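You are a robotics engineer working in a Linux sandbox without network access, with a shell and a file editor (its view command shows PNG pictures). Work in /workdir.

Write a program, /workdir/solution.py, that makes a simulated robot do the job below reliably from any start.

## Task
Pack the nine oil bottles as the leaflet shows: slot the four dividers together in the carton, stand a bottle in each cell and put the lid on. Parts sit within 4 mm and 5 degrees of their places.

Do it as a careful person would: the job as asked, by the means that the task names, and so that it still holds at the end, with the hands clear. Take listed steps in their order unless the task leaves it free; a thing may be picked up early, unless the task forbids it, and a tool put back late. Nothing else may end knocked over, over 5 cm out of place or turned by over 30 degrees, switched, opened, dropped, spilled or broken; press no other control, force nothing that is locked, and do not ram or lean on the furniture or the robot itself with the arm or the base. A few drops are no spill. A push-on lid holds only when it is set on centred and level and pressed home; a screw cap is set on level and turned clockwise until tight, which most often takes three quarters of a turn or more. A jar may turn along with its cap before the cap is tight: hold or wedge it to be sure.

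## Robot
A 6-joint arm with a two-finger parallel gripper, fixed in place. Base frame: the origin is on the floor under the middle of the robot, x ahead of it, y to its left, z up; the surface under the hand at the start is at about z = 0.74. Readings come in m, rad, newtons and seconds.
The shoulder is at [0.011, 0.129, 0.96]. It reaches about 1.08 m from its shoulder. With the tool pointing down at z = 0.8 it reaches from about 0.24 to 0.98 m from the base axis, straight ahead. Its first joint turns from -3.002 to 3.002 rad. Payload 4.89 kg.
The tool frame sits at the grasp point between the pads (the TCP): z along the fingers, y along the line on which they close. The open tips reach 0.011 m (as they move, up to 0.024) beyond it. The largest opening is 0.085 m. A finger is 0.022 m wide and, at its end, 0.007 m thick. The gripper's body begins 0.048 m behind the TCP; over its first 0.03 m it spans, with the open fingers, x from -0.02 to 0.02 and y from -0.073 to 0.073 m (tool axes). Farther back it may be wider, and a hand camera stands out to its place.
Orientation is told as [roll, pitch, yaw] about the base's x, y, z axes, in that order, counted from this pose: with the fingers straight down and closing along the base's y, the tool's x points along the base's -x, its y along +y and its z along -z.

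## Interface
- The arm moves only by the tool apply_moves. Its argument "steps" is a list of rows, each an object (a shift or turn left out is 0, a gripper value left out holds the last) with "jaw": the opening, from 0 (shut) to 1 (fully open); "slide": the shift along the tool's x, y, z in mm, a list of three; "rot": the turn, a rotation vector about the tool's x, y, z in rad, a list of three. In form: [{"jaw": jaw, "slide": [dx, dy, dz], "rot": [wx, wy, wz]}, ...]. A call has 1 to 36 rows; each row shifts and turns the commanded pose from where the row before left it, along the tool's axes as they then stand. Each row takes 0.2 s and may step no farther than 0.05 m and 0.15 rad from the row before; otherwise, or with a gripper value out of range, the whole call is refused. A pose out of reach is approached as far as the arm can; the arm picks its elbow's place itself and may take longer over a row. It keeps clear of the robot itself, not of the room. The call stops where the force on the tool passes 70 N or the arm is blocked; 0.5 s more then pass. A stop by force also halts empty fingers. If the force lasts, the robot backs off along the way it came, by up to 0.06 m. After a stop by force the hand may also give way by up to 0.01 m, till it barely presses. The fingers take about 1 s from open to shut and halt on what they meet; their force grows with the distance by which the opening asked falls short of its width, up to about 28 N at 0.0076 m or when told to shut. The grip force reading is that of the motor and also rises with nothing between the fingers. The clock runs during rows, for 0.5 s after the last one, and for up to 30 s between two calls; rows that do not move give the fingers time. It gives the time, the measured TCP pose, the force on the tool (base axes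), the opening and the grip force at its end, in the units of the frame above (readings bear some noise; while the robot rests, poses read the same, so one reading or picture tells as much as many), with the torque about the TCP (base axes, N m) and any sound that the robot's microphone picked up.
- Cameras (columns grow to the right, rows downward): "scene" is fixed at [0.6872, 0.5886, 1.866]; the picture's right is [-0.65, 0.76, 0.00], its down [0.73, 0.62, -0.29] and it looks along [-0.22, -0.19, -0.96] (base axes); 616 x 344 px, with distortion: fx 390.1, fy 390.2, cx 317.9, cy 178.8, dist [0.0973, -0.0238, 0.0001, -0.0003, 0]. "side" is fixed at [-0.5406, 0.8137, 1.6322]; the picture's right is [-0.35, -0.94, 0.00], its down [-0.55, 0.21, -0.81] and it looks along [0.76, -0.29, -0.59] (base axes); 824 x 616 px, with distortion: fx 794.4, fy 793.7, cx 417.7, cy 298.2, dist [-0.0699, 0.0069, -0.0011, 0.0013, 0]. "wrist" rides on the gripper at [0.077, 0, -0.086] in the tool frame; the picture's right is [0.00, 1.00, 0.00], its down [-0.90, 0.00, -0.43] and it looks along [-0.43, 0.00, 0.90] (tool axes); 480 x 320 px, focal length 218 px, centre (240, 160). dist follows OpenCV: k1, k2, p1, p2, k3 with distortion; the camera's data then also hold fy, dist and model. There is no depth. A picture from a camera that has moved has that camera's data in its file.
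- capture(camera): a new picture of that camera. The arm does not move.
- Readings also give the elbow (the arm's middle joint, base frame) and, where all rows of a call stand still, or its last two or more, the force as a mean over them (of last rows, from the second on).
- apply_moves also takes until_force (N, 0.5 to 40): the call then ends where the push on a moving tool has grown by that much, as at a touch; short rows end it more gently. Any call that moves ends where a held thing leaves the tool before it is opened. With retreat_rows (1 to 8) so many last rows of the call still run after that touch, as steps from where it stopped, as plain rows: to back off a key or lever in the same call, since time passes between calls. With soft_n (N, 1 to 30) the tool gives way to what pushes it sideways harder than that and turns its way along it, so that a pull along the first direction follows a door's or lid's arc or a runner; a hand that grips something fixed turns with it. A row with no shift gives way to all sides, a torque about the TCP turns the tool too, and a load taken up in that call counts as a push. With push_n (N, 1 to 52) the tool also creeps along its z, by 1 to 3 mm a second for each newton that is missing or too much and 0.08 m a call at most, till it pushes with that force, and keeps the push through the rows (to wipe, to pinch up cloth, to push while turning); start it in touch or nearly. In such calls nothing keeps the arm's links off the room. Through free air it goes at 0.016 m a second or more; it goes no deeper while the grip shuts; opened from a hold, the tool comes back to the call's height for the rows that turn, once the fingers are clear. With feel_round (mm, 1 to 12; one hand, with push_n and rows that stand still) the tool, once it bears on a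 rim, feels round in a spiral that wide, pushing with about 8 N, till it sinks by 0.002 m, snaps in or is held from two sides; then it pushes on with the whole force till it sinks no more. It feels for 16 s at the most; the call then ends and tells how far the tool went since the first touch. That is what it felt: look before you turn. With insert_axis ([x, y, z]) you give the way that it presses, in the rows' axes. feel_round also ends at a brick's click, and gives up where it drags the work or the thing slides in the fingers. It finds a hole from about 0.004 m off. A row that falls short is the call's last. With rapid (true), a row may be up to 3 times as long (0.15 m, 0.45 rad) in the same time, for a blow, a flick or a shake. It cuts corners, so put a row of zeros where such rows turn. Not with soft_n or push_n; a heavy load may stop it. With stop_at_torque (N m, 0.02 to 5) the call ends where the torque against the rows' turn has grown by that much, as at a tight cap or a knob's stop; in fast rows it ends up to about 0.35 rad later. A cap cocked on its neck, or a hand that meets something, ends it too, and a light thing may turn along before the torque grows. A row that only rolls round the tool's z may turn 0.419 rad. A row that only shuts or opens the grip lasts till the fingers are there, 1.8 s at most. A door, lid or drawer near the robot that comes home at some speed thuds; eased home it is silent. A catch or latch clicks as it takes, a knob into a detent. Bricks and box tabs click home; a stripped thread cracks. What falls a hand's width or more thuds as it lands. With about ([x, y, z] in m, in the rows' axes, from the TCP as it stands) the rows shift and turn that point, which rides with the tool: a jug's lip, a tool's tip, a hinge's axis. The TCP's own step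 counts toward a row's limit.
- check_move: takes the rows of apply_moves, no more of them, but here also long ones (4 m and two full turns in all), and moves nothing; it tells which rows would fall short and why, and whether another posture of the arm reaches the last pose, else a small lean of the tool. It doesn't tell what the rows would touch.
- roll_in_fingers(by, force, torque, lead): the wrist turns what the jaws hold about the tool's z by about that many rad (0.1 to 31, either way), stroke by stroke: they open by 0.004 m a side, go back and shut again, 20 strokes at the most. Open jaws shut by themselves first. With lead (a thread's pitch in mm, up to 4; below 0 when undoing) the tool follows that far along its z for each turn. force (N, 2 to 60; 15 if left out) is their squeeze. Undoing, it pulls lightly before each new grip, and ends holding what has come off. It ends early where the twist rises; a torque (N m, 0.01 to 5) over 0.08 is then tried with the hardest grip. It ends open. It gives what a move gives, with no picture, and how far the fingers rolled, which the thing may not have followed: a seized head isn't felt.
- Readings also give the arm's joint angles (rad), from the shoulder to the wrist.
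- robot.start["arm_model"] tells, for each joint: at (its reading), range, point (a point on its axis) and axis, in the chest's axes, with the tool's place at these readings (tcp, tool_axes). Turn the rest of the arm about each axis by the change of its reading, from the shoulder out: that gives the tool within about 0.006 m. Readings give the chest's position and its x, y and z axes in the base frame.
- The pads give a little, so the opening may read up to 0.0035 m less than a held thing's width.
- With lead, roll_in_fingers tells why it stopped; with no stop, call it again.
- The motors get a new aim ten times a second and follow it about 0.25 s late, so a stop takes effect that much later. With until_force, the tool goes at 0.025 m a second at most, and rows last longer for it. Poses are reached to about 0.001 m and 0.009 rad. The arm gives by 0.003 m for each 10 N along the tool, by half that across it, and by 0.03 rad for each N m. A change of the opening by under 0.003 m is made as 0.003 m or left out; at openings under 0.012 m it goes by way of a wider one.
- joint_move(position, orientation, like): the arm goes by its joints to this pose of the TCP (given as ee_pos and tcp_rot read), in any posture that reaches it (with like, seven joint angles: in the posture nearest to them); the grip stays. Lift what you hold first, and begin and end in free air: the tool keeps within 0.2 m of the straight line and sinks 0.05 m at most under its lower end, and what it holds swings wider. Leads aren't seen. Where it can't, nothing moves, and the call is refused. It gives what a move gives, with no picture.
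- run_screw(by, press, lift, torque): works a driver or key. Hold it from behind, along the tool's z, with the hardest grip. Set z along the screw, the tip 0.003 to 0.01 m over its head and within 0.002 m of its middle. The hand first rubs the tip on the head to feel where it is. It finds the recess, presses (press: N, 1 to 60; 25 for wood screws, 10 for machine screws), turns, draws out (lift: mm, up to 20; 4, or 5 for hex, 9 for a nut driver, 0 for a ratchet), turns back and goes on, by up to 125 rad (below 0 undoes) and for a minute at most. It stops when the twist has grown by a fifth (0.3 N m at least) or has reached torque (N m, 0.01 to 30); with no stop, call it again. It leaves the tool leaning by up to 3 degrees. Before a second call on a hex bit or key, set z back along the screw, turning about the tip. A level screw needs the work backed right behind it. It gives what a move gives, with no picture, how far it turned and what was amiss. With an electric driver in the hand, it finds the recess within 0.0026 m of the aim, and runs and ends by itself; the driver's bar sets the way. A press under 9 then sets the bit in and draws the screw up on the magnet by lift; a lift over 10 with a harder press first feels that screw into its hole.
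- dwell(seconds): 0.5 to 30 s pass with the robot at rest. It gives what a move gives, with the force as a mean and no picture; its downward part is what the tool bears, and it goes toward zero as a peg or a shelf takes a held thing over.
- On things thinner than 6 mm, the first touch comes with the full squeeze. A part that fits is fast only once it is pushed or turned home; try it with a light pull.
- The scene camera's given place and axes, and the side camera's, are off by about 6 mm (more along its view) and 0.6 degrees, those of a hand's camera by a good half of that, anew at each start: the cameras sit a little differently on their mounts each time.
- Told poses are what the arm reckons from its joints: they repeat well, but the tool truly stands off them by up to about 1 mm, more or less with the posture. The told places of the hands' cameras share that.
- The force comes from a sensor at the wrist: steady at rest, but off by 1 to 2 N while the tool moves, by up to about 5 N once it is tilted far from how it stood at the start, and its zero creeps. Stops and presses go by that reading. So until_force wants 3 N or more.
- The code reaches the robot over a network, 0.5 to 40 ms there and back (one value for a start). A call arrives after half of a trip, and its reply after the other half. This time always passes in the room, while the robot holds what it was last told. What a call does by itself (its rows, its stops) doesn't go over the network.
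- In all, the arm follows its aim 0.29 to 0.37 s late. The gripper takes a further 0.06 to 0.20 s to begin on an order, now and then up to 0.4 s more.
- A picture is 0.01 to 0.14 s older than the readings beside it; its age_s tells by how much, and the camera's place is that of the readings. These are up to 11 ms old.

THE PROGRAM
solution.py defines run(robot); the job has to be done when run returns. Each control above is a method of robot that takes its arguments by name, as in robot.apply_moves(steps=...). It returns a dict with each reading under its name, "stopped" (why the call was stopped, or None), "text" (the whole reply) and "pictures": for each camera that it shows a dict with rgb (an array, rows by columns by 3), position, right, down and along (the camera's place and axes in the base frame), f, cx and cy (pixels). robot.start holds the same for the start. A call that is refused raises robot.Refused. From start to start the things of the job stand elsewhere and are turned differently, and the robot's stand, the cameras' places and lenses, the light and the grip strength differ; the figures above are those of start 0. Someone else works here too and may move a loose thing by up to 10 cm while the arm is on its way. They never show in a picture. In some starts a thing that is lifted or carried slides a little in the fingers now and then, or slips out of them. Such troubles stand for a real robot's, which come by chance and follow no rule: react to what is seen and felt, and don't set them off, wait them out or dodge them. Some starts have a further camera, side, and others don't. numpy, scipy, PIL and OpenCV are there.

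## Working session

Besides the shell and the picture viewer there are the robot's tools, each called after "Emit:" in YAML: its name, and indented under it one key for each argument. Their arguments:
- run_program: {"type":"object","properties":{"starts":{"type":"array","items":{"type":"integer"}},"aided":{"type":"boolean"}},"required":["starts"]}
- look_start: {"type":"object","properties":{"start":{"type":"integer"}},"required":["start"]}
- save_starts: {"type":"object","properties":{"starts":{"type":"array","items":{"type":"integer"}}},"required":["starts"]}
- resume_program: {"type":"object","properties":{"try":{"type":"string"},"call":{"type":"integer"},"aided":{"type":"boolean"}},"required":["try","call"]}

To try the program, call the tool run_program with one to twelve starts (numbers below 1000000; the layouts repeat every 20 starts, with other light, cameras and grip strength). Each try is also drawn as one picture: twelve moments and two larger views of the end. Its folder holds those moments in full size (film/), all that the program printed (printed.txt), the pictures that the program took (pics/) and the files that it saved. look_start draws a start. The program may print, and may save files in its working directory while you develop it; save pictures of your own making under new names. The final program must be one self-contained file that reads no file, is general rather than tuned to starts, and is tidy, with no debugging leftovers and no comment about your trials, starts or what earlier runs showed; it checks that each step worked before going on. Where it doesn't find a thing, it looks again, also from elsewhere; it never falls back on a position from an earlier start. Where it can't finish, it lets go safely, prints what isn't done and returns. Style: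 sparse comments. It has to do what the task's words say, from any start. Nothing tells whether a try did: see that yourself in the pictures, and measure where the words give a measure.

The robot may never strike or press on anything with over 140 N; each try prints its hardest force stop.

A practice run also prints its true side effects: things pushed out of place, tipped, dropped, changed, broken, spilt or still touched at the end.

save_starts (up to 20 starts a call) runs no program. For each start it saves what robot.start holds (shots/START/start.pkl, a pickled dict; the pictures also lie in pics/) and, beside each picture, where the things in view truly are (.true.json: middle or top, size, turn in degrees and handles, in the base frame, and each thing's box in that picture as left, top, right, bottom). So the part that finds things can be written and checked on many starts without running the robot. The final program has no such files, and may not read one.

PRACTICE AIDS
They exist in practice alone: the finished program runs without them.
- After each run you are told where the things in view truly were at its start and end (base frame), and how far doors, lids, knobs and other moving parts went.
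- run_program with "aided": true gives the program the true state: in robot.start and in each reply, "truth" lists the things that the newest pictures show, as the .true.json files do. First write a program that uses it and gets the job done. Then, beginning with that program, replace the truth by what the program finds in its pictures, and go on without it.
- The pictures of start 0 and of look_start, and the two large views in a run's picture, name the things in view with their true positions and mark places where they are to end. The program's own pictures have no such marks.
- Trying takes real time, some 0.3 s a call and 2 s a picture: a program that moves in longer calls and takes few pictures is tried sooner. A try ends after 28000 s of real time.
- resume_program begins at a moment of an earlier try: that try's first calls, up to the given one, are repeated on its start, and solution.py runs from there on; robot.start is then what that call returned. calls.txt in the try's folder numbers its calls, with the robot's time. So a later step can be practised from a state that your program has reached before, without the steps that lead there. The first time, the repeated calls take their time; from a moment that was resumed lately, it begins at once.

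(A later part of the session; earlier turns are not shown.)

Emit:
run_program:
  starts: [300,301,302,303,304,305,306,307,308,309,310,311]
  aided: false

```text
start 300: the program ran to its end; ended at 712 s after 447 calls; force stops 0; side effects: none; picture: runs/034_start300/film.png
truly, at the start (base frame, m): bottle carton middle [0.568, 0.452, 0.776], turned -47.0 degrees; long divider middle [0.637, 0.113, 0.778], turned -47.0 degrees; cross divider middle [0.687, 0.159, 0.778], turned -47.0 degrees; long divider middle [0.662, 0.136, 0.778], turned -47.0 degrees; cross divider middle [0.712, 0.182, 0.778], turned -47.0 degrees; oil bottle middle [0.356, 0.802, 0.794], turned -64.0 degrees; oil bottle middle [0.44, 0.517, 0.794], turned 123.0 degrees; oil bottle middle [0.448, 0.615, 0.794], turned -64.0 degrees; oil bottle middle [0.513, 0.277, 0.794], turned -100.0 degrees; oil bottle middle [0.177, 0.616, 0.794], turned -22.0 degrees; oil bottle middle [0.326, 0.483, 0.794], turned -82.0 degrees; oil bottle middle [0.468, 0.371, 0.794], turned -135.0 degrees; oil bottle middle [0.296, 0.614, 0.794], turned -86.0 degrees; oil bottle middle [0.576, 0.666, 0.794], turned -141.0 degrees; carton lid middle [0.822, 0.32, 0.789], turned -65.0 degrees
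truly, at the end (base frame, m): bottle carton middle [0.568, 0.454, 0.776], turned -47.0 degrees; long divider middle [0.548, 0.436, 0.776], turned 133.0 degrees; cross divider middle [0.55, 0.474, 0.776], turned -138.0 degrees; long divider middle [0.588, 0.473, 0.776], turned 133.0 degrees; cross divider middle [0.587, 0.435, 0.776], turned -138.0 degrees; oil bottle middle [0.645, 0.45, 0.798], turned -96.0 degrees; oil bottle middle [0.569, 0.454, 0.798], turned 140.0 degrees; oil bottle middle [0.573, 0.532, 0.798], turned -46.0 degrees; oil bottle middle [0.491, 0.457, 0.798], turned -56.0 degrees; oil bottle middle [0.532, 0.493, 0.798], turned -29.0 degrees; oil bottle middle [0.566, 0.376, 0.798], turned -107.0 degrees; oil bottle middle [0.529, 0.416, 0.798], turned -106.0 degrees; oil bottle middle [0.606, 0.413, 0.798], turned -117.0 degrees; oil bottle middle [0.609, 0.491, 0.798], turned -124.0 degrees; carton lid middle [0.57, 0.454, 0.835], turned 132.0 degrees; divider stand middle [0.675, 0.148, 0.752], turned -48.0 degrees
Done: the dividers and the nine bottles are in the carton, and the lid is on.

start 301: the program ran to its end; ended at 808 s after 452 calls; force stops 0; side effects: none; picture: runs/034_start301/film.png
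truly, at the start (base frame, m): bottle carton middle [0.723, 0.395, 0.776], turned -133.0 degrees; long divider middle [0.672, 0.088, 0.778], turned -48.0 degrees; cross divider middle [0.722, 0.133, 0.778], turned -48.0 degrees; long divider middle [0.697, 0.111, 0.778], turned -48.0 degrees; cross divider middle [0.747, 0.156, 0.778], turned -48.0 degrees; oil bottle middle [0.441, 0.419, 0.794], turned -148.0 degrees; oil bottle middle [0.418, 0.554, 0.794], turned 79.0 degrees; oil bottle middle [0.608, 0.6, 0.794], turned 133.0 degrees; oil bottle middle [0.255, 0.677, 0.794], turned -169.0 degrees; oil bottle middle [0.556, 0.309, 0.794], turned 134.0 degrees; oil bottle middle [0.511, 0.641, 0.794], turned -30.0 degrees; oil bottle middle [0.531, 0.537, 0.794], turned -41.0 degrees; oil bottle middle [0.23, 0.541, 0.794], turned 39.0 degrees; oil bottle middle [0.374, 0.722, 0.794], turned -131.0 degrees; carton lid middle [0.935, 0.253, 0.789], turned -66.0 degrees
truly, at the end (base frame, m): bottle carton middle [0.724, 0.4, 0.776], turned -132.0 degrees; long divider middle [0.704, 0.419, 0.776], turned 48.0 degrees; cross divider middle [0.743, 0.42, 0.776], turned 138.0 degrees; long divider middle [0.745, 0.382, 0.776], turned 48.0 degrees; cross divider middle [0.706, 0.38, 0.776], turned 138.0 degrees; oil bottle middle [0.645, 0.398, 0.798], turned -119.0 degrees; oil bottle middle [0.687, 0.361, 0.798], turned 23.0 degrees; oil bottle middle [0.802, 0.404, 0.798], turned 114.0 degrees; oil bottle middle [0.725, 0.401, 0.798], turned 119.0 degrees; oil bottle middle [0.719, 0.478, 0.798], turned -179.0 degrees; oil bottle middle [0.728, 0.324, 0.798], turned -59.0 degrees; oil bottle middle [0.761, 0.442, 0.798], turned -86.0 degrees; oil bottle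 middle [0.683, 0.437, 0.798], turned 44.0 degrees; oil bottle middle [0.764, 0.365, 0.798], turned -171.0 degrees; carton lid middle [0.725, 0.4, 0.835], turned 47.0 degrees; divider stand middle [0.71, 0.122, 0.752], turned -47.0 degrees
Done: the dividers and the nine bottles are in the carton, and the lid is on.

start 302: the program ran to its end; ended at 780 s after 446 calls; force stops 0; side effects: none; picture: runs/034_start302/film.png
truly, at the start (base frame, m): bottle carton middle [0.745, 0.424, 0.776], turned -44.0 degrees; long divider middle [0.813, 0.089, 0.778], turned -37.0 degrees; cross divider middle [0.854, 0.144, 0.778], turned -37.0 degrees; long divider middle [0.833, 0.116, 0.778], turned -37.0 degrees; cross divider middle [0.874, 0.171, 0.778], turned -37.0 degrees; oil bottle middle [0.783, 0.605, 0.794], turned -15.0 degrees; oil bottle middle [0.658, 0.612, 0.794], turned -80.0 degrees; oil bottle middle [0.651, 0.305, 0.794], turned -113.0 degrees; oil bottle middle [0.491, 0.491, 0.794], turned -12.0 degrees; oil bottle middle [0.621, 0.851, 0.794], turned -38.0 degrees; oil bottle middle [0.504, 0.646, 0.794], turned 41.0 degrees; oil bottle middle [0.449, 0.569, 0.794], turned 89.0 degrees; oil bottle middle [0.577, 0.451, 0.794], turned 21.0 degrees; oil bottle middle [0.562, 0.351, 0.794], turned -157.0 degrees; carton lid middle [0.99, 0.311, 0.789], turned -32.0 degrees
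truly, at the end (base frame, m): bottle carton middle [0.742, 0.427, 0.776], turned -44.0 degrees; long divider middle [0.723, 0.409, 0.776], turned 136.0 degrees; cross divider middle [0.722, 0.447, 0.776], turned -135.0 degrees; long divider middle [0.761, 0.448, 0.776], turned 135.0 degrees; cross divider middle [0.762, 0.41, 0.776], turned -135.0 degrees; oil bottle middle [0.704, 0.387, 0.798], turned -67.0 degrees; oil bottle middle [0.821, 0.427, 0.798], turned -96.0 degrees; oil bottle middle [0.743, 0.428, 0.798], turned -66.0 degrees; oil bottle middle [0.704, 0.466, 0.798], turned 18.0 degrees; oil bottle middle [0.663, 0.427, 0.798], turned -59.0 degrees; oil bottle middle [0.782, 0.467, 0.798], turned 61.0 degrees; oil bottle middle [0.742, 0.505, 0.798], turned 112.0 degrees; oil bottle middle [0.782, 0.388, 0.798], turned 9.0 degrees; oil bottle middle [0.744, 0.349, 0.798], turned -165.0 degrees; carton lid middle [0.742, 0.427, 0.835], turned -45.0 degrees; divider stand middle [0.842, 0.128, 0.752], turned -38.0 degrees
Done: the dividers and the nine bottles are in the carton, and the lid is on.

start 303: the program ran to its end; ended at 1141 s after 681 calls; force stops 0; side effects: none; picture: runs/034_start303/film.png
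truly, at the start (base frame, m): bottle carton middle [0.776, 0.552, 0.776], turned 136.0 degrees; long divider middle [0.657, 0.244, 0.778], turned -42.0 degrees; cross divider middle [0.702, 0.295, 0.778], turned -42.0 degrees; long divider middle [0.679, 0.27, 0.778], turned -42.0 degrees; cross divider middle [0.725, 0.32, 0.778], turned -42.0 degrees; oil bottle middle [0.543, 0.661, 0.794], turned 18.0 degrees; oil bottle middle [0.271, 0.719, 0.794], turned -14.0 degrees; oil bottle middle [0.531, 0.467, 0.794], turned 37.0 degrees; oil bottle middle [0.667, 0.47, 0.794], turned 130.0 degrees; oil bottle middle [0.589, 0.541, 0.794], turned -81.0 degrees; oil bottle middle [0.331, 0.588, 0.794], turned 123.0 degrees; oil bottle middle [0.648, 0.706, 0.794], turned -141.0 degrees; oil bottle middle [0.536, 0.921, 0.794], turned 31.0 degrees; oil bottle middle [0.425, 0.788, 0.794], turned -6.0 degrees; carton lid middle [0.917, 0.31, 0.789], turned 137.0 degrees; divider stand middle [0.691, 0.282, 0.752], turned -42.0 degrees
truly, at the end (base frame, m): bottle carton middle [0.761, 0.549, 0.776], turned 137.0 degrees; long divider middle [0.742, 0.529, 0.776], turned -43.0 degrees; cross divider middle [0.742, 0.568, 0.776], turned -133.0 degrees; long divider middle [0.78, 0.569, 0.776], turned 137.0 degrees; cross divider middle [0.781, 0.531, 0.776], turned -133.0 degrees; oil bottle middle [0.759, 0.626, 0.798], turned -37.0 degrees; oil bottle middle [0.723, 0.587, 0.798], turned -3.0 degrees; oil bottle middle [0.764, 0.47, 0.798], turned 26.0 degrees; oil bottle middle [0.802, 0.511, 0.798], turned 127.0 degrees; oil bottle middle [0.763, 0.548, 0.798], turned -46.0 degrees; oil bottle middle [0.723, 0.509, 0.798], turned 138.0 degrees; oil bottle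 middle [0.838, 0.55, 0.798], turned -156.0 degrees; oil bottle middle [0.536, 0.921, 0.794], turned 31.0 degrees; oil bottle middle [0.799, 0.589, 0.798], turned -76.0 degrees; carton lid middle [0.917, 0.31, 0.789], turned 137.0 degrees; leaflet middle [0.891, 0.749, 0.873], turned -49.0 degrees
Setback: no fallen bottle was found.
Setback: no fallen bottle was found.
Setback: no fallen bottle was found.
Setback: no fallen bottle was found.
Setback: no fallen bottle was found.
Setback: no fallen bottle was found.
Setback: no fallen bottle was found.
Setback: no fallen bottle was found.
Stopped: no fallen bottle was found. Not packed: 1 x bottle, 1 x lid

start 304: the program ran to its end; ended at 864 s after 455 calls; force stops 0; side effects: none; picture: runs/034_start304/film.png
truly, at the start (base frame, m): bottle carton middle [0.765, 0.328, 0.776], turned -44.0 degrees; long divider middle [0.871, 0.02, 0.778], turned -16.0 degrees; cross divider middle [0.89, 0.085, 0.778], turned -16.0 degrees; long divider middle [0.88, 0.053, 0.778], turned -16.0 degrees; cross divider middle [0.899, 0.118, 0.778], turned -16.0 degrees; oil bottle middle [0.484, 0.432, 0.794], turned -3.0 degrees; oil bottle middle [0.653, 0.622, 0.794], turned -146.0 degrees; oil bottle middle [0.523, 0.52, 0.794], turned -119.0 degrees; oil bottle middle [0.861, 0.458, 0.794], turned 153.0 degrees; oil bottle middle [0.704, 0.46, 0.794], turned -139.0 degrees; oil bottle middle [0.571, 0.278, 0.794], turned -26.0 degrees; oil bottle middle [0.613, 0.547, 0.794], turned -92.0 degrees; oil bottle middle [0.769, 0.512, 0.794], turned 135.0 degrees; oil bottle middle [0.459, 0.593, 0.794], turned 140.0 degrees; carton lid middle [1.077, 0.249, 0.789], turned 73.0 degrees
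truly, at the end (base frame, m): bottle carton middle [0.764, 0.328, 0.776], turned -45.0 degrees; long divider middle [0.744, 0.309, 0.776], turned 135.0 degrees; cross divider middle [0.744, 0.348, 0.776], turned -135.0 degrees; long divider middle [0.783, 0.348, 0.776], turned 135.0 degrees; cross divider middle [0.783, 0.31, 0.776], turned -135.0 degrees; oil bottle middle [0.765, 0.25, 0.798], turned -30.0 degrees; oil bottle middle [0.803, 0.366, 0.798], turned 165.0 degrees; oil bottle middle [0.726, 0.367, 0.798], turned -167.0 degrees; oil bottle middle [0.686, 0.327, 0.798], turned 124.0 degrees; oil bottle middle [0.764, 0.406, 0.798], turned -173.0 degrees; oil bottle middle [0.725, 0.289, 0.798], turned -60.0 degrees; oil bottle middle [0.805, 0.291, 0.798], turned -116.0 degrees; oil bottle middle [0.842, 0.328, 0.798], turned 123.0 degrees; oil bottle middle [0.764, 0.327, 0.798], turned 80.0 degrees; carton lid middle [0.764, 0.329, 0.835], turned 135.0 degrees; divider stand middle [0.884, 0.068, 0.752], turned -16.0 degrees
Done: the dividers and the nine bottles are in the carton, and the lid is on.

start 305: the program ran to its end; ended at 754 s after 447 calls; force stops 0; side effects: none; picture: runs/034_start305/film.png
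truly, at the start (base frame, m): bottle carton middle [0.592, 0.341, 0.776], turned -108.0 degrees; long divider middle [0.75, 0.061, 0.778], turned -18.0 degrees; cross divider middle [0.771, 0.126, 0.778], turned -18.0 degrees; long divider middle [0.761, 0.093, 0.778], turned -18.0 degrees; cross divider middle [0.782, 0.158, 0.778], turned -18.0 degrees; oil bottle middle [0.431, 0.487, 0.794], turned 172.0 degrees; oil bottle middle [0.346, 0.605, 0.794], turned 30.0 degrees; oil bottle middle [0.379, 0.396, 0.794], turned -176.0 degrees; oil bottle middle [0.48, 0.572, 0.794], turned -13.0 degrees; oil bottle middle [0.618, 0.592, 0.794], turned 45.0 degrees; oil bottle middle [0.539, 0.652, 0.794], turned 166.0 degrees; oil bottle middle [0.73, 0.458, 0.794], turned -116.0 degrees; oil bottle middle [0.563, 0.793, 0.794], turned 75.0 degrees; oil bottle middle [0.237, 0.608, 0.794], turned 99.0 degrees; carton lid middle [0.966, 0.274, 0.789], turned -118.0 degrees
truly, at the end (base frame, m): bottle carton middle [0.593, 0.344, 0.776], turned -108.0 degrees; long divider middle [0.567, 0.353, 0.776], turned 72.0 degrees; cross divider middle [0.602, 0.37, 0.776], turned -19.0 degrees; long divider middle [0.619, 0.336, 0.776], turned -108.0 degrees; cross divider middle [0.585, 0.319, 0.776], turned 161.0 degrees; oil bottle middle [0.558, 0.413, 0.798], turned 132.0 degrees; oil bottle middle [0.593, 0.343, 0.798], turned -2.0 degrees; oil bottle middle [0.541, 0.361, 0.798], turned 155.0 degrees; oil bottle middle [0.61, 0.396, 0.798], turned -60.0 degrees; oil bottle middle [0.662, 0.379, 0.798], turned 31.0 degrees; oil bottle middle [0.627, 0.275, 0.798], turned 138.0 degrees; oil bottle middle [0.645, 0.327, 0.798], turned -121.0 degrees; oil bottle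 middle [0.524, 0.309, 0.798], turned 37.0 degrees; oil bottle middle [0.576, 0.291, 0.798], turned 41.0 degrees; carton lid middle [0.592, 0.345, 0.835], turned 71.0 degrees; divider stand middle [0.765, 0.107, 0.752], turned -19.0 degrees
Done: the dividers and the nine bottles are in the carton, and the lid is on.

start 306: the program ran to its end; ended at 715 s after 444 calls; force stops 0; side effects: none; picture: runs/034_start306/film.png
truly, at the start (base frame, m): bottle carton middle [0.725, 0.295, 0.776], turned -145.0 degrees; long divider middle [0.745, 0.008, 0.778], turned -48.0 degrees; cross divider middle [0.796, 0.054, 0.778], turned -48.0 degrees; long divider middle [0.771, 0.031, 0.778], turned -48.0 degrees; cross divider middle [0.821, 0.077, 0.778], turned -48.0 degrees; oil bottle middle [0.445, 0.631, 0.794], turned 50.0 degrees; oil bottle middle [0.484, 0.303, 0.794], turned -148.0 degrees; oil bottle middle [0.437, 0.401, 0.794], turned 105.0 degrees; oil bottle middle [0.344, 0.438, 0.794], turned -159.0 degrees; oil bottle middle [0.479, 0.477, 0.794], turned -144.0 degrees; oil bottle middle [0.401, 0.517, 0.794], turned -117.0 degrees; oil bottle middle [0.591, 0.518, 0.794], turned 44.0 degrees; oil bottle middle [0.622, 0.577, 0.794], turned 135.0 degrees; oil bottle middle [0.523, 0.559, 0.794], turned 99.0 degrees; carton lid middle [1.047, 0.265, 0.789], turned -51.0 degrees; divider stand middle [0.783, 0.042, 0.752], turned -48.0 degrees
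truly, at the end (base frame, m): bottle carton middle [0.726, 0.298, 0.776], turned -145.0 degrees; long divider middle [0.711, 0.32, 0.776], turned -145.0 degrees; cross divider middle [0.749, 0.313, 0.776], turned 125.0 degrees; long divider middle [0.743, 0.275, 0.776], turned -145.0 degrees; cross divider middle [0.705, 0.282, 0.776], turned 126.0 degrees; oil bottle middle [0.712, 0.222, 0.798], turned 10.0 degrees; oil bottle middle [0.65, 0.312, 0.798], turned -112.0 degrees; oil bottle middle [0.738, 0.375, 0.798], turned 130.0 degrees; oil bottle middle [0.695, 0.344, 0.798], turned -145.0 degrees; oil bottle middle [0.727, 0.299, 0.798], turned -127.0 degrees; oil bottle middle [0.682, 0.266, 0.798], turned -111.0 degrees; oil bottle middle [0.757, 0.253, 0.798], turned 20.0 degrees; oil bottle middle [0.804, 0.284, 0.798], turned 111.0 degrees; oil bottle middle [0.77, 0.33, 0.798], turned 117.0 degrees; carton lid middle [0.725, 0.298, 0.835], turned 35.0 degrees; divider stand middle [0.783, 0.042, 0.752], turned -48.0 degrees
Done: the dividers and the nine bottles are in the carton, and the lid is on.

start 307: the program ran to its end; ended at 872 s after 461 calls; force stops 0; side effects: none; picture: runs/034_start307/film.png
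truly, at the start (base frame, m): bottle carton middle [0.652, 0.341, 0.776], turned 141.0 degrees; long divider middle [0.668, 0.082, 0.778], turned -45.0 degrees; cross divider middle [0.716, 0.13, 0.778], turned -45.0 degrees; long divider middle [0.692, 0.106, 0.778], turned -45.0 degrees; cross divider middle [0.74, 0.155, 0.778], turned -45.0 degrees; oil bottle middle [0.409, 0.398, 0.794], turned 149.0 degrees; oil bottle middle [0.332, 0.464, 0.794], turned -123.0 degrees; oil bottle middle [0.504, 0.271, 0.794], turned 105.0 degrees; oil bottle middle [0.627, 0.597, 0.794], turned 44.0 degrees; oil bottle middle [0.511, 0.511, 0.794], turned 9.0 degrees; oil bottle middle [0.752, 0.497, 0.794], turned 37.0 degrees; oil bottle middle [0.383, 0.529, 0.794], turned -169.0 degrees; oil bottle middle [0.352, 0.618, 0.794], turned -147.0 degrees; oil bottle middle [0.536, 0.641, 0.794], turned -95.0 degrees; carton lid middle [0.916, 0.211, 0.789], turned -55.0 degrees; divider stand middle [0.704, 0.118, 0.752], turned -45.0 degrees
truly, at the end (base frame, m): bottle carton middle [0.653, 0.342, 0.776], turned 140.0 degrees; long divider middle [0.635, 0.321, 0.776], turned 140.0 degrees; cross divider middle [0.632, 0.36, 0.776], turned -129.0 degrees; long divider middle [0.67, 0.363, 0.776], turned 140.0 degrees; cross divider middle [0.673, 0.325, 0.776], turned -130.0 degrees; oil bottle middle [0.617, 0.299, 0.798], turned 101.0 degrees; oil bottle middle [0.66, 0.264, 0.798], turned -159.0 degrees; oil bottle middle [0.575, 0.335, 0.798], turned 78.0 degrees; oil bottle middle [0.688, 0.385, 0.798], turned 1.0 degrees; oil bottle middle [0.652, 0.343, 0.798], turned -38.0 degrees; oil bottle middle [0.73, 0.348, 0.798], turned 29.0 degrees; oil bottle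 middle [0.61, 0.377, 0.798], turned 138.0 degrees; oil bottle middle [0.694, 0.307, 0.798], turned 173.0 degrees; oil bottle middle [0.646, 0.419, 0.798], turned -140.0 degrees; carton lid middle [0.651, 0.343, 0.835], turned -40.0 degrees; divider stand middle [0.704, 0.119, 0.752], turned -45.0 degrees
Done: the dividers and the nine bottles are in the carton, and the lid is on.

start 308: the program ran to its end; ended at 868 s after 461 calls; force stops 0; side effects: none; picture: runs/034_start308/film.png
truly, at the start (base frame, m): bottle carton middle [0.699, 0.34, 0.776], turned -42.0 degrees; long divider middle [0.706, 0.059, 0.778], turned -59.0 degrees; cross divider middle [0.765, 0.094, 0.778], turned -59.0 degrees; long divider middle [0.735, 0.076, 0.778], turned -59.0 degrees; cross divider middle [0.794, 0.111, 0.778], turned -59.0 degrees; oil bottle middle [0.773, 0.494, 0.794], turned 22.0 degrees; oil bottle middle [0.286, 0.564, 0.794], turned -53.0 degrees; oil bottle middle [0.553, 0.478, 0.794], turned 163.0 degrees; oil bottle middle [0.399, 0.413, 0.794], turned -23.0 degrees; oil bottle middle [0.615, 0.219, 0.794], turned -51.0 degrees; oil bottle middle [0.526, 0.266, 0.794], turned 134.0 degrees; oil bottle middle [0.532, 0.692, 0.794], turned -176.0 degrees; oil bottle middle [0.568, 0.613, 0.794], turned 5.0 degrees; oil bottle middle [0.346, 0.659, 0.794], turned 81.0 degrees; carton lid middle [1.029, 0.2, 0.789], turned 20.0 degrees; divider stand middle [0.75, 0.085, 0.752], turned -59.0 degrees
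truly, at the end (base frame, m): bottle carton middle [0.697, 0.342, 0.776], turned -41.0 degrees; long divider middle [0.68, 0.321, 0.776], turned -41.0 degrees; cross divider middle [0.677, 0.36, 0.776], turned 49.0 degrees; long divider middle [0.716, 0.362, 0.776], turned 139.0 degrees; cross divider middle [0.718, 0.324, 0.776], turned -130.0 degrees; oil bottle middle [0.774, 0.347, 0.798], turned 12.0 degrees; oil bottle middle [0.656, 0.378, 0.798], turned -118.0 degrees; oil bottle middle [0.697, 0.341, 0.798], turned 118.0 degrees; oil bottle middle [0.62, 0.335, 0.798], turned -72.0 degrees; oil bottle middle [0.703, 0.265, 0.798], turned -50.0 degrees; oil bottle middle [0.661, 0.302, 0.798], turned 103.0 degrees; oil bottle middle [0.733, 0.385, 0.798], turned 129.0 degrees; oil bottle middle [0.692, 0.419, 0.798], turned -41.0 degrees; oil bottle middle [0.741, 0.307, 0.798], turned 39.0 degrees; carton lid middle [0.698, 0.341, 0.835], turned -41.0 degrees; divider stand middle [0.75, 0.085, 0.752], turned -59.0 degrees
Done: the dividers and the nine bottles are in the carton, and the lid is on.

start 309: the program ran to its end; ended at 719 s after 444 calls; force stops 0; side effects: none; picture: runs/034_start309/film.png
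truly, at the start (base frame, m): bottle carton middle [0.657, 0.401, 0.776], turned -75.0 degrees; long divider middle [0.752, 0.099, 0.778], turned -24.0 degrees; cross divider middle [0.78, 0.162, 0.778], turned -24.0 degrees; long divider middle [0.766, 0.131, 0.778], turned -24.0 degrees; cross divider middle [0.793, 0.193, 0.778], turned -24.0 degrees; oil bottle middle [0.49, 0.338, 0.794], turned -145.0 degrees; oil bottle middle [0.5, 0.499, 0.794], turned -95.0 degrees; oil bottle middle [0.316, 0.572, 0.794], turned 135.0 degrees; oil bottle middle [0.744, 0.557, 0.794], turned -150.0 degrees; oil bottle middle [0.416, 0.424, 0.794], turned -155.0 degrees; oil bottle middle [0.508, 0.603, 0.794], turned 60.0 degrees; oil bottle middle [0.34, 0.477, 0.794], turned -173.0 degrees; oil bottle middle [0.366, 0.728, 0.794], turned -85.0 degrees; oil bottle middle [0.404, 0.559, 0.794], turned 44.0 degrees; carton lid middle [1.01, 0.345, 0.789], turned 169.0 degrees; divider stand middle [0.773, 0.146, 0.752], turned -24.0 degrees
truly, at the end (base frame, m): bottle carton middle [0.656, 0.403, 0.776], turned -76.0 degrees; long divider middle [0.63, 0.397, 0.776], turned 104.0 degrees; cross divider middle [0.65, 0.429, 0.776], turned 14.0 degrees; long divider middle [0.683, 0.41, 0.776], turned 104.0 degrees; cross divider middle [0.663, 0.377, 0.776], turned -166.0 degrees; oil bottle middle [0.618, 0.336, 0.798], turned -138.0 degrees; oil bottle middle [0.643, 0.456, 0.798], turned -106.0 degrees; oil bottle middle [0.67, 0.35, 0.798], turned 113.0 degrees; oil bottle middle [0.695, 0.47, 0.798], turned -153.0 degrees; oil bottle middle [0.603, 0.389, 0.798], turned -155.0 degrees; oil bottle middle [0.724, 0.363, 0.798], turned 49.0 degrees; oil bottle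 middle [0.589, 0.442, 0.798], turned 167.0 degrees; oil bottle middle [0.709, 0.417, 0.798], turned -106.0 degrees; oil bottle middle [0.655, 0.403, 0.798], turned 33.0 degrees; carton lid middle [0.656, 0.402, 0.835], turned 104.0 degrees; divider stand middle [0.773, 0.146, 0.752], turned -24.0 degrees
Done: the dividers and the nine bottles are in the carton, and the lid is on.

start 310: the program ran to its end; ended at 883 s after 457 calls; force stops 0; side effects: none; picture: runs/034_start310/film.png
truly, at the start (base frame, m): bottle carton middle [0.647, 0.407, 0.776], turned 69.0 degrees; long divider middle [0.669, 0.083, 0.778], turned -48.0 degrees; cross divider middle [0.72, 0.129, 0.778], turned -48.0 degrees; long divider middle [0.694, 0.106, 0.778], turned -48.0 degrees; cross divider middle [0.745, 0.151, 0.778], turned -48.0 degrees; oil bottle middle [0.439, 0.742, 0.794], turned 146.0 degrees; oil bottle middle [0.317, 0.78, 0.794], turned -49.0 degrees; oil bottle middle [0.369, 0.515, 0.794], turned 102.0 degrees; oil bottle middle [0.261, 0.553, 0.794], turned 63.0 degrees; oil bottle middle [0.467, 0.34, 0.794], turned -96.0 degrees; oil bottle middle [0.505, 0.623, 0.794], turned -82.0 degrees; oil bottle middle [0.581, 0.577, 0.794], turned -171.0 degrees; oil bottle middle [0.341, 0.662, 0.794], turned -20.0 degrees; oil bottle middle [0.414, 0.413, 0.794], turned 168.0 degrees; carton lid middle [0.94, 0.327, 0.789], turned 16.0 degrees; divider stand middle [0.707, 0.117, 0.752], turned -48.0 degrees
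truly, at the end (base frame, m): bottle carton middle [0.648, 0.409, 0.776], turned 68.0 degrees; long divider middle [0.623, 0.42, 0.776], turned 68.0 degrees; cross divider middle [0.658, 0.435, 0.776], turned -22.0 degrees; long divider middle [0.674, 0.399, 0.776], turned 68.0 degrees; cross divider middle [0.638, 0.384, 0.776], turned 158.0 degrees; oil bottle middle [0.719, 0.439, 0.798], turned 117.0 degrees; oil bottle middle [0.698, 0.389, 0.798], turned -89.0 degrees; oil bottle middle [0.628, 0.358, 0.798], turned 42.0 degrees; oil bottle middle [0.616, 0.48, 0.798], turned 5.0 degrees; oil bottle middle [0.577, 0.378, 0.798], turned -132.0 degrees; oil bottle middle [0.668, 0.459, 0.798], turned -131.0 degrees; oil bottle middle [0.678, 0.337, 0.798], turned 170.0 degrees; oil bottle middle [0.648, 0.408, 0.798], turned -81.0 degrees; oil bottle middle [0.597, 0.429, 0.798], turned 129.0 degrees; carton lid middle [0.647, 0.41, 0.835], turned 68.0 degrees; divider stand middle [0.707, 0.118, 0.752], turned -49.0 degrees
Done: the dividers and the nine bottles are in the carton, and the lid is on.

start 311: the program ran to its end; ended at 1003 s after 602 calls; force stops 0; side effects: none; picture: runs/034_start311/film.png
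truly, at the start (base frame, m): bottle carton middle [0.619, 0.538, 0.776], turned -140.0 degrees; long divider middle [0.735, 0.096, 0.778], turned -47.0 degrees; cross divider middle [0.785, 0.143, 0.778], turned -47.0 degrees; long divider middle [0.76, 0.12, 0.778], turned -47.0 degrees; cross divider middle [0.81, 0.166, 0.778], turned -47.0 degrees; oil bottle middle [0.638, 0.273, 0.794], turned -161.0 degrees; oil bottle middle [0.417, 0.67, 0.794], turned 53.0 degrees; oil bottle middle [0.344, 0.756, 0.794], turned 121.0 degrees; oil bottle middle [0.796, 0.481, 0.794], turned -145.0 degrees; oil bottle middle [0.353, 0.605, 0.794], turned 62.0 degrees; oil bottle middle [0.478, 0.761, 0.794], turned 171.0 degrees; oil bottle middle [0.395, 0.502, 0.794], turned -31.0 degrees; oil bottle middle [0.51, 0.845, 0.794], turned 120.0 degrees; oil bottle middle [0.225, 0.64, 0.794], turned -170.0 degrees; carton lid middle [0.882, 0.322, 0.789], turned -20.0 degrees
truly, at the end (base frame, m): bottle carton middle [0.622, 0.543, 0.776], turned -140.0 degrees; long divider middle [0.604, 0.564, 0.776], turned 40.0 degrees; cross divider middle [0.643, 0.56, 0.776], turned 130.0 degrees; long divider middle [0.64, 0.522, 0.776], turned 40.0 degrees; cross divider middle [0.601, 0.525, 0.776], turned 130.0 degrees; oil bottle middle [0.658, 0.502, 0.798], turned -117.0 degrees; oil bottle middle [0.665, 0.578, 0.798], turned 64.0 degrees; oil bottle middle [0.545, 0.549, 0.798], turned 100.0 degrees; oil bottle middle [0.629, 0.62, 0.798], turned -130.0 degrees; oil bottle middle [0.621, 0.542, 0.798], turned 70.0 degrees; oil bottle middle [0.587, 0.586, 0.798], turned 159.0 degrees; oil bottle middle [0.615, 0.466, 0.798], turned -18.0 degrees; oil bottle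 middle [0.699, 0.538, 0.798], turned 142.0 degrees; oil bottle middle [0.58, 0.509, 0.798], turned -173.0 degrees; carton lid middle [0.622, 0.542, 0.835], turned -140.0 degrees; leaflet middle [0.881, 0.686, 0.873], turned -45.0 degrees
Setback: the bottle would not go in.
Setback: the bottle would not go in.
Done: the dividers and the nine bottles are in the carton, and the lid is on.
```

```bash
cd /workdir && ls runs/034_start303 runs/034_start303/pics | head -120; cat runs/034_start303/printed.txt; wc -l src/*.py; cat dev/build.sh; ls dev
```

```text
runs/034_start303:
calls.txt
film
film.png
pics
printed.txt
solution.py

runs/034_start303/pics:
000_scene.json
000_scene.png
000_side.json
000_side.png
000_wrist.json
000_wrist.png
005_wrist.json
005_wrist.png
011_wrist.json
011_wrist.png
017_wrist.json
017_wrist.png
021_wrist.json
021_wrist.png
025_wrist.json
025_wrist.png
029_wrist.json
029_wrist.png
033_wrist.json
033_wrist.png
036_wrist.json
036_wrist.png
040_wrist.json
040_wrist.png
044_wrist.json
044_wrist.png
047_wrist.json
047_wrist.png
061_wrist.json
061_wrist.png
065_wrist.json
065_wrist.png
070_wrist.json
070_wrist.png
076_wrist.json
076_wrist.png
079_wrist.json
079_wrist.png
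086_wrist.json
086_wrist.png
120_wrist.json
120_wrist.png
124_wrist.json
124_wrist.png
128_wrist.json
128_wrist.png
134_wrist.json
134_wrist.png
139_wrist.json
139_wrist.png
144_wrist.json
144_wrist.png
169_wrist.json
169_wrist.png
174_wrist.json
174_wrist.png
179_wrist.json
179_wrist.png
183_wrist.json
183_wrist.png
188_wrist.json
188_wrist.png
211_wrist.json
211_wrist.png
216_wrist.json
216_wrist.png
221_wrist.json
221_wrist.png
224_wrist.json
224_wrist.png
230_wrist.json
230_wrist.png
252_wrist.json
252_wrist.png
257_wrist.json
257_wrist.png
262_wrist.json
262_wrist.png
265_wrist.json
265_wrist.png
276_wrist.json
276_wrist.png
279_wrist.json
279_wrist.png
284_wrist.json
284_wrist.png
289_wrist.json
289_wrist.png
294_wrist.json
294_wrist.png
304_wrist.json
304_wrist.png
309_wrist.json
309_wrist.png
313_wrist.json
313_wrist.png
318_wrist.json
318_wrist.png
323_wrist.json
323_wrist.png
333_wrist.json
333_wrist.png
338_wrist.json
338_wrist.png
342_wrist.json
342_wrist.png
347_wrist.json
347_wrist.png
350_wrist.json
350_wrist.png
361_wrist.json
Setback: no fallen bottle was found.
Setback: no fallen bottle was found.
Setback: no fallen bottle was found.
Setback: no fallen bottle was found.
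Setback: no fallen bottle was found.
Setback: no fallen bottle was found.
Setback: no fallen bottle was found.
Setback: no fallen bottle was found.
Stopped: no fallen bottle was found. Not packed: 1 x bottle, 1 x lid
  108 src/10_base.py
  173 src/20_view.py
  177 src/30_fit.py
  189 src/40_arm.py
  134 src/50_parts.py
  102 src/60_eyes.py
  114 src/65_scene.py
  414 src/70_job.py
 1411 total
#!/bin/bash
cd /workdir; cat src/*.py > solution.py; if [ "$1" = dev ]; then cat dev/tail.py >> solution.py; fi; python -m py_compile solution.py && wc -l solution.py
__pycache__
acc.py
ba.py
ba2.py
build.sh
col.py
e1.py
e2.py
e3.py
e4.py
e5.py
e6.py
ed.py
ends
k1.py
k2.py
k3.py
k4.py
kin.py
l1.py
lib.py
logs.py
mont.py
mover.py
plan.py
rep.sh
rep2.sh
show.py
solution_029.py
solution_030.py
src_029
src_030
t1.py
t10.py
t11.py
t12.py
t13.py
t14.py
t15.py
t16.py
t17.py
t18.py
t19.py
t2.py
t20.py
t21.py
t22.py
t23.py
t24.py
t25.py
t26.py
t27.py
t28.py
t29.py
t3.py
t30.py
t31.py
t4.py
t5.py
t6.py
t7.py
t8.py
t9.py
tail.py
tail_drop.py
tail_drop2.py
tail_lift.py
tail_topple.py
x1.py
x2.py
x3.py
x4.py
```

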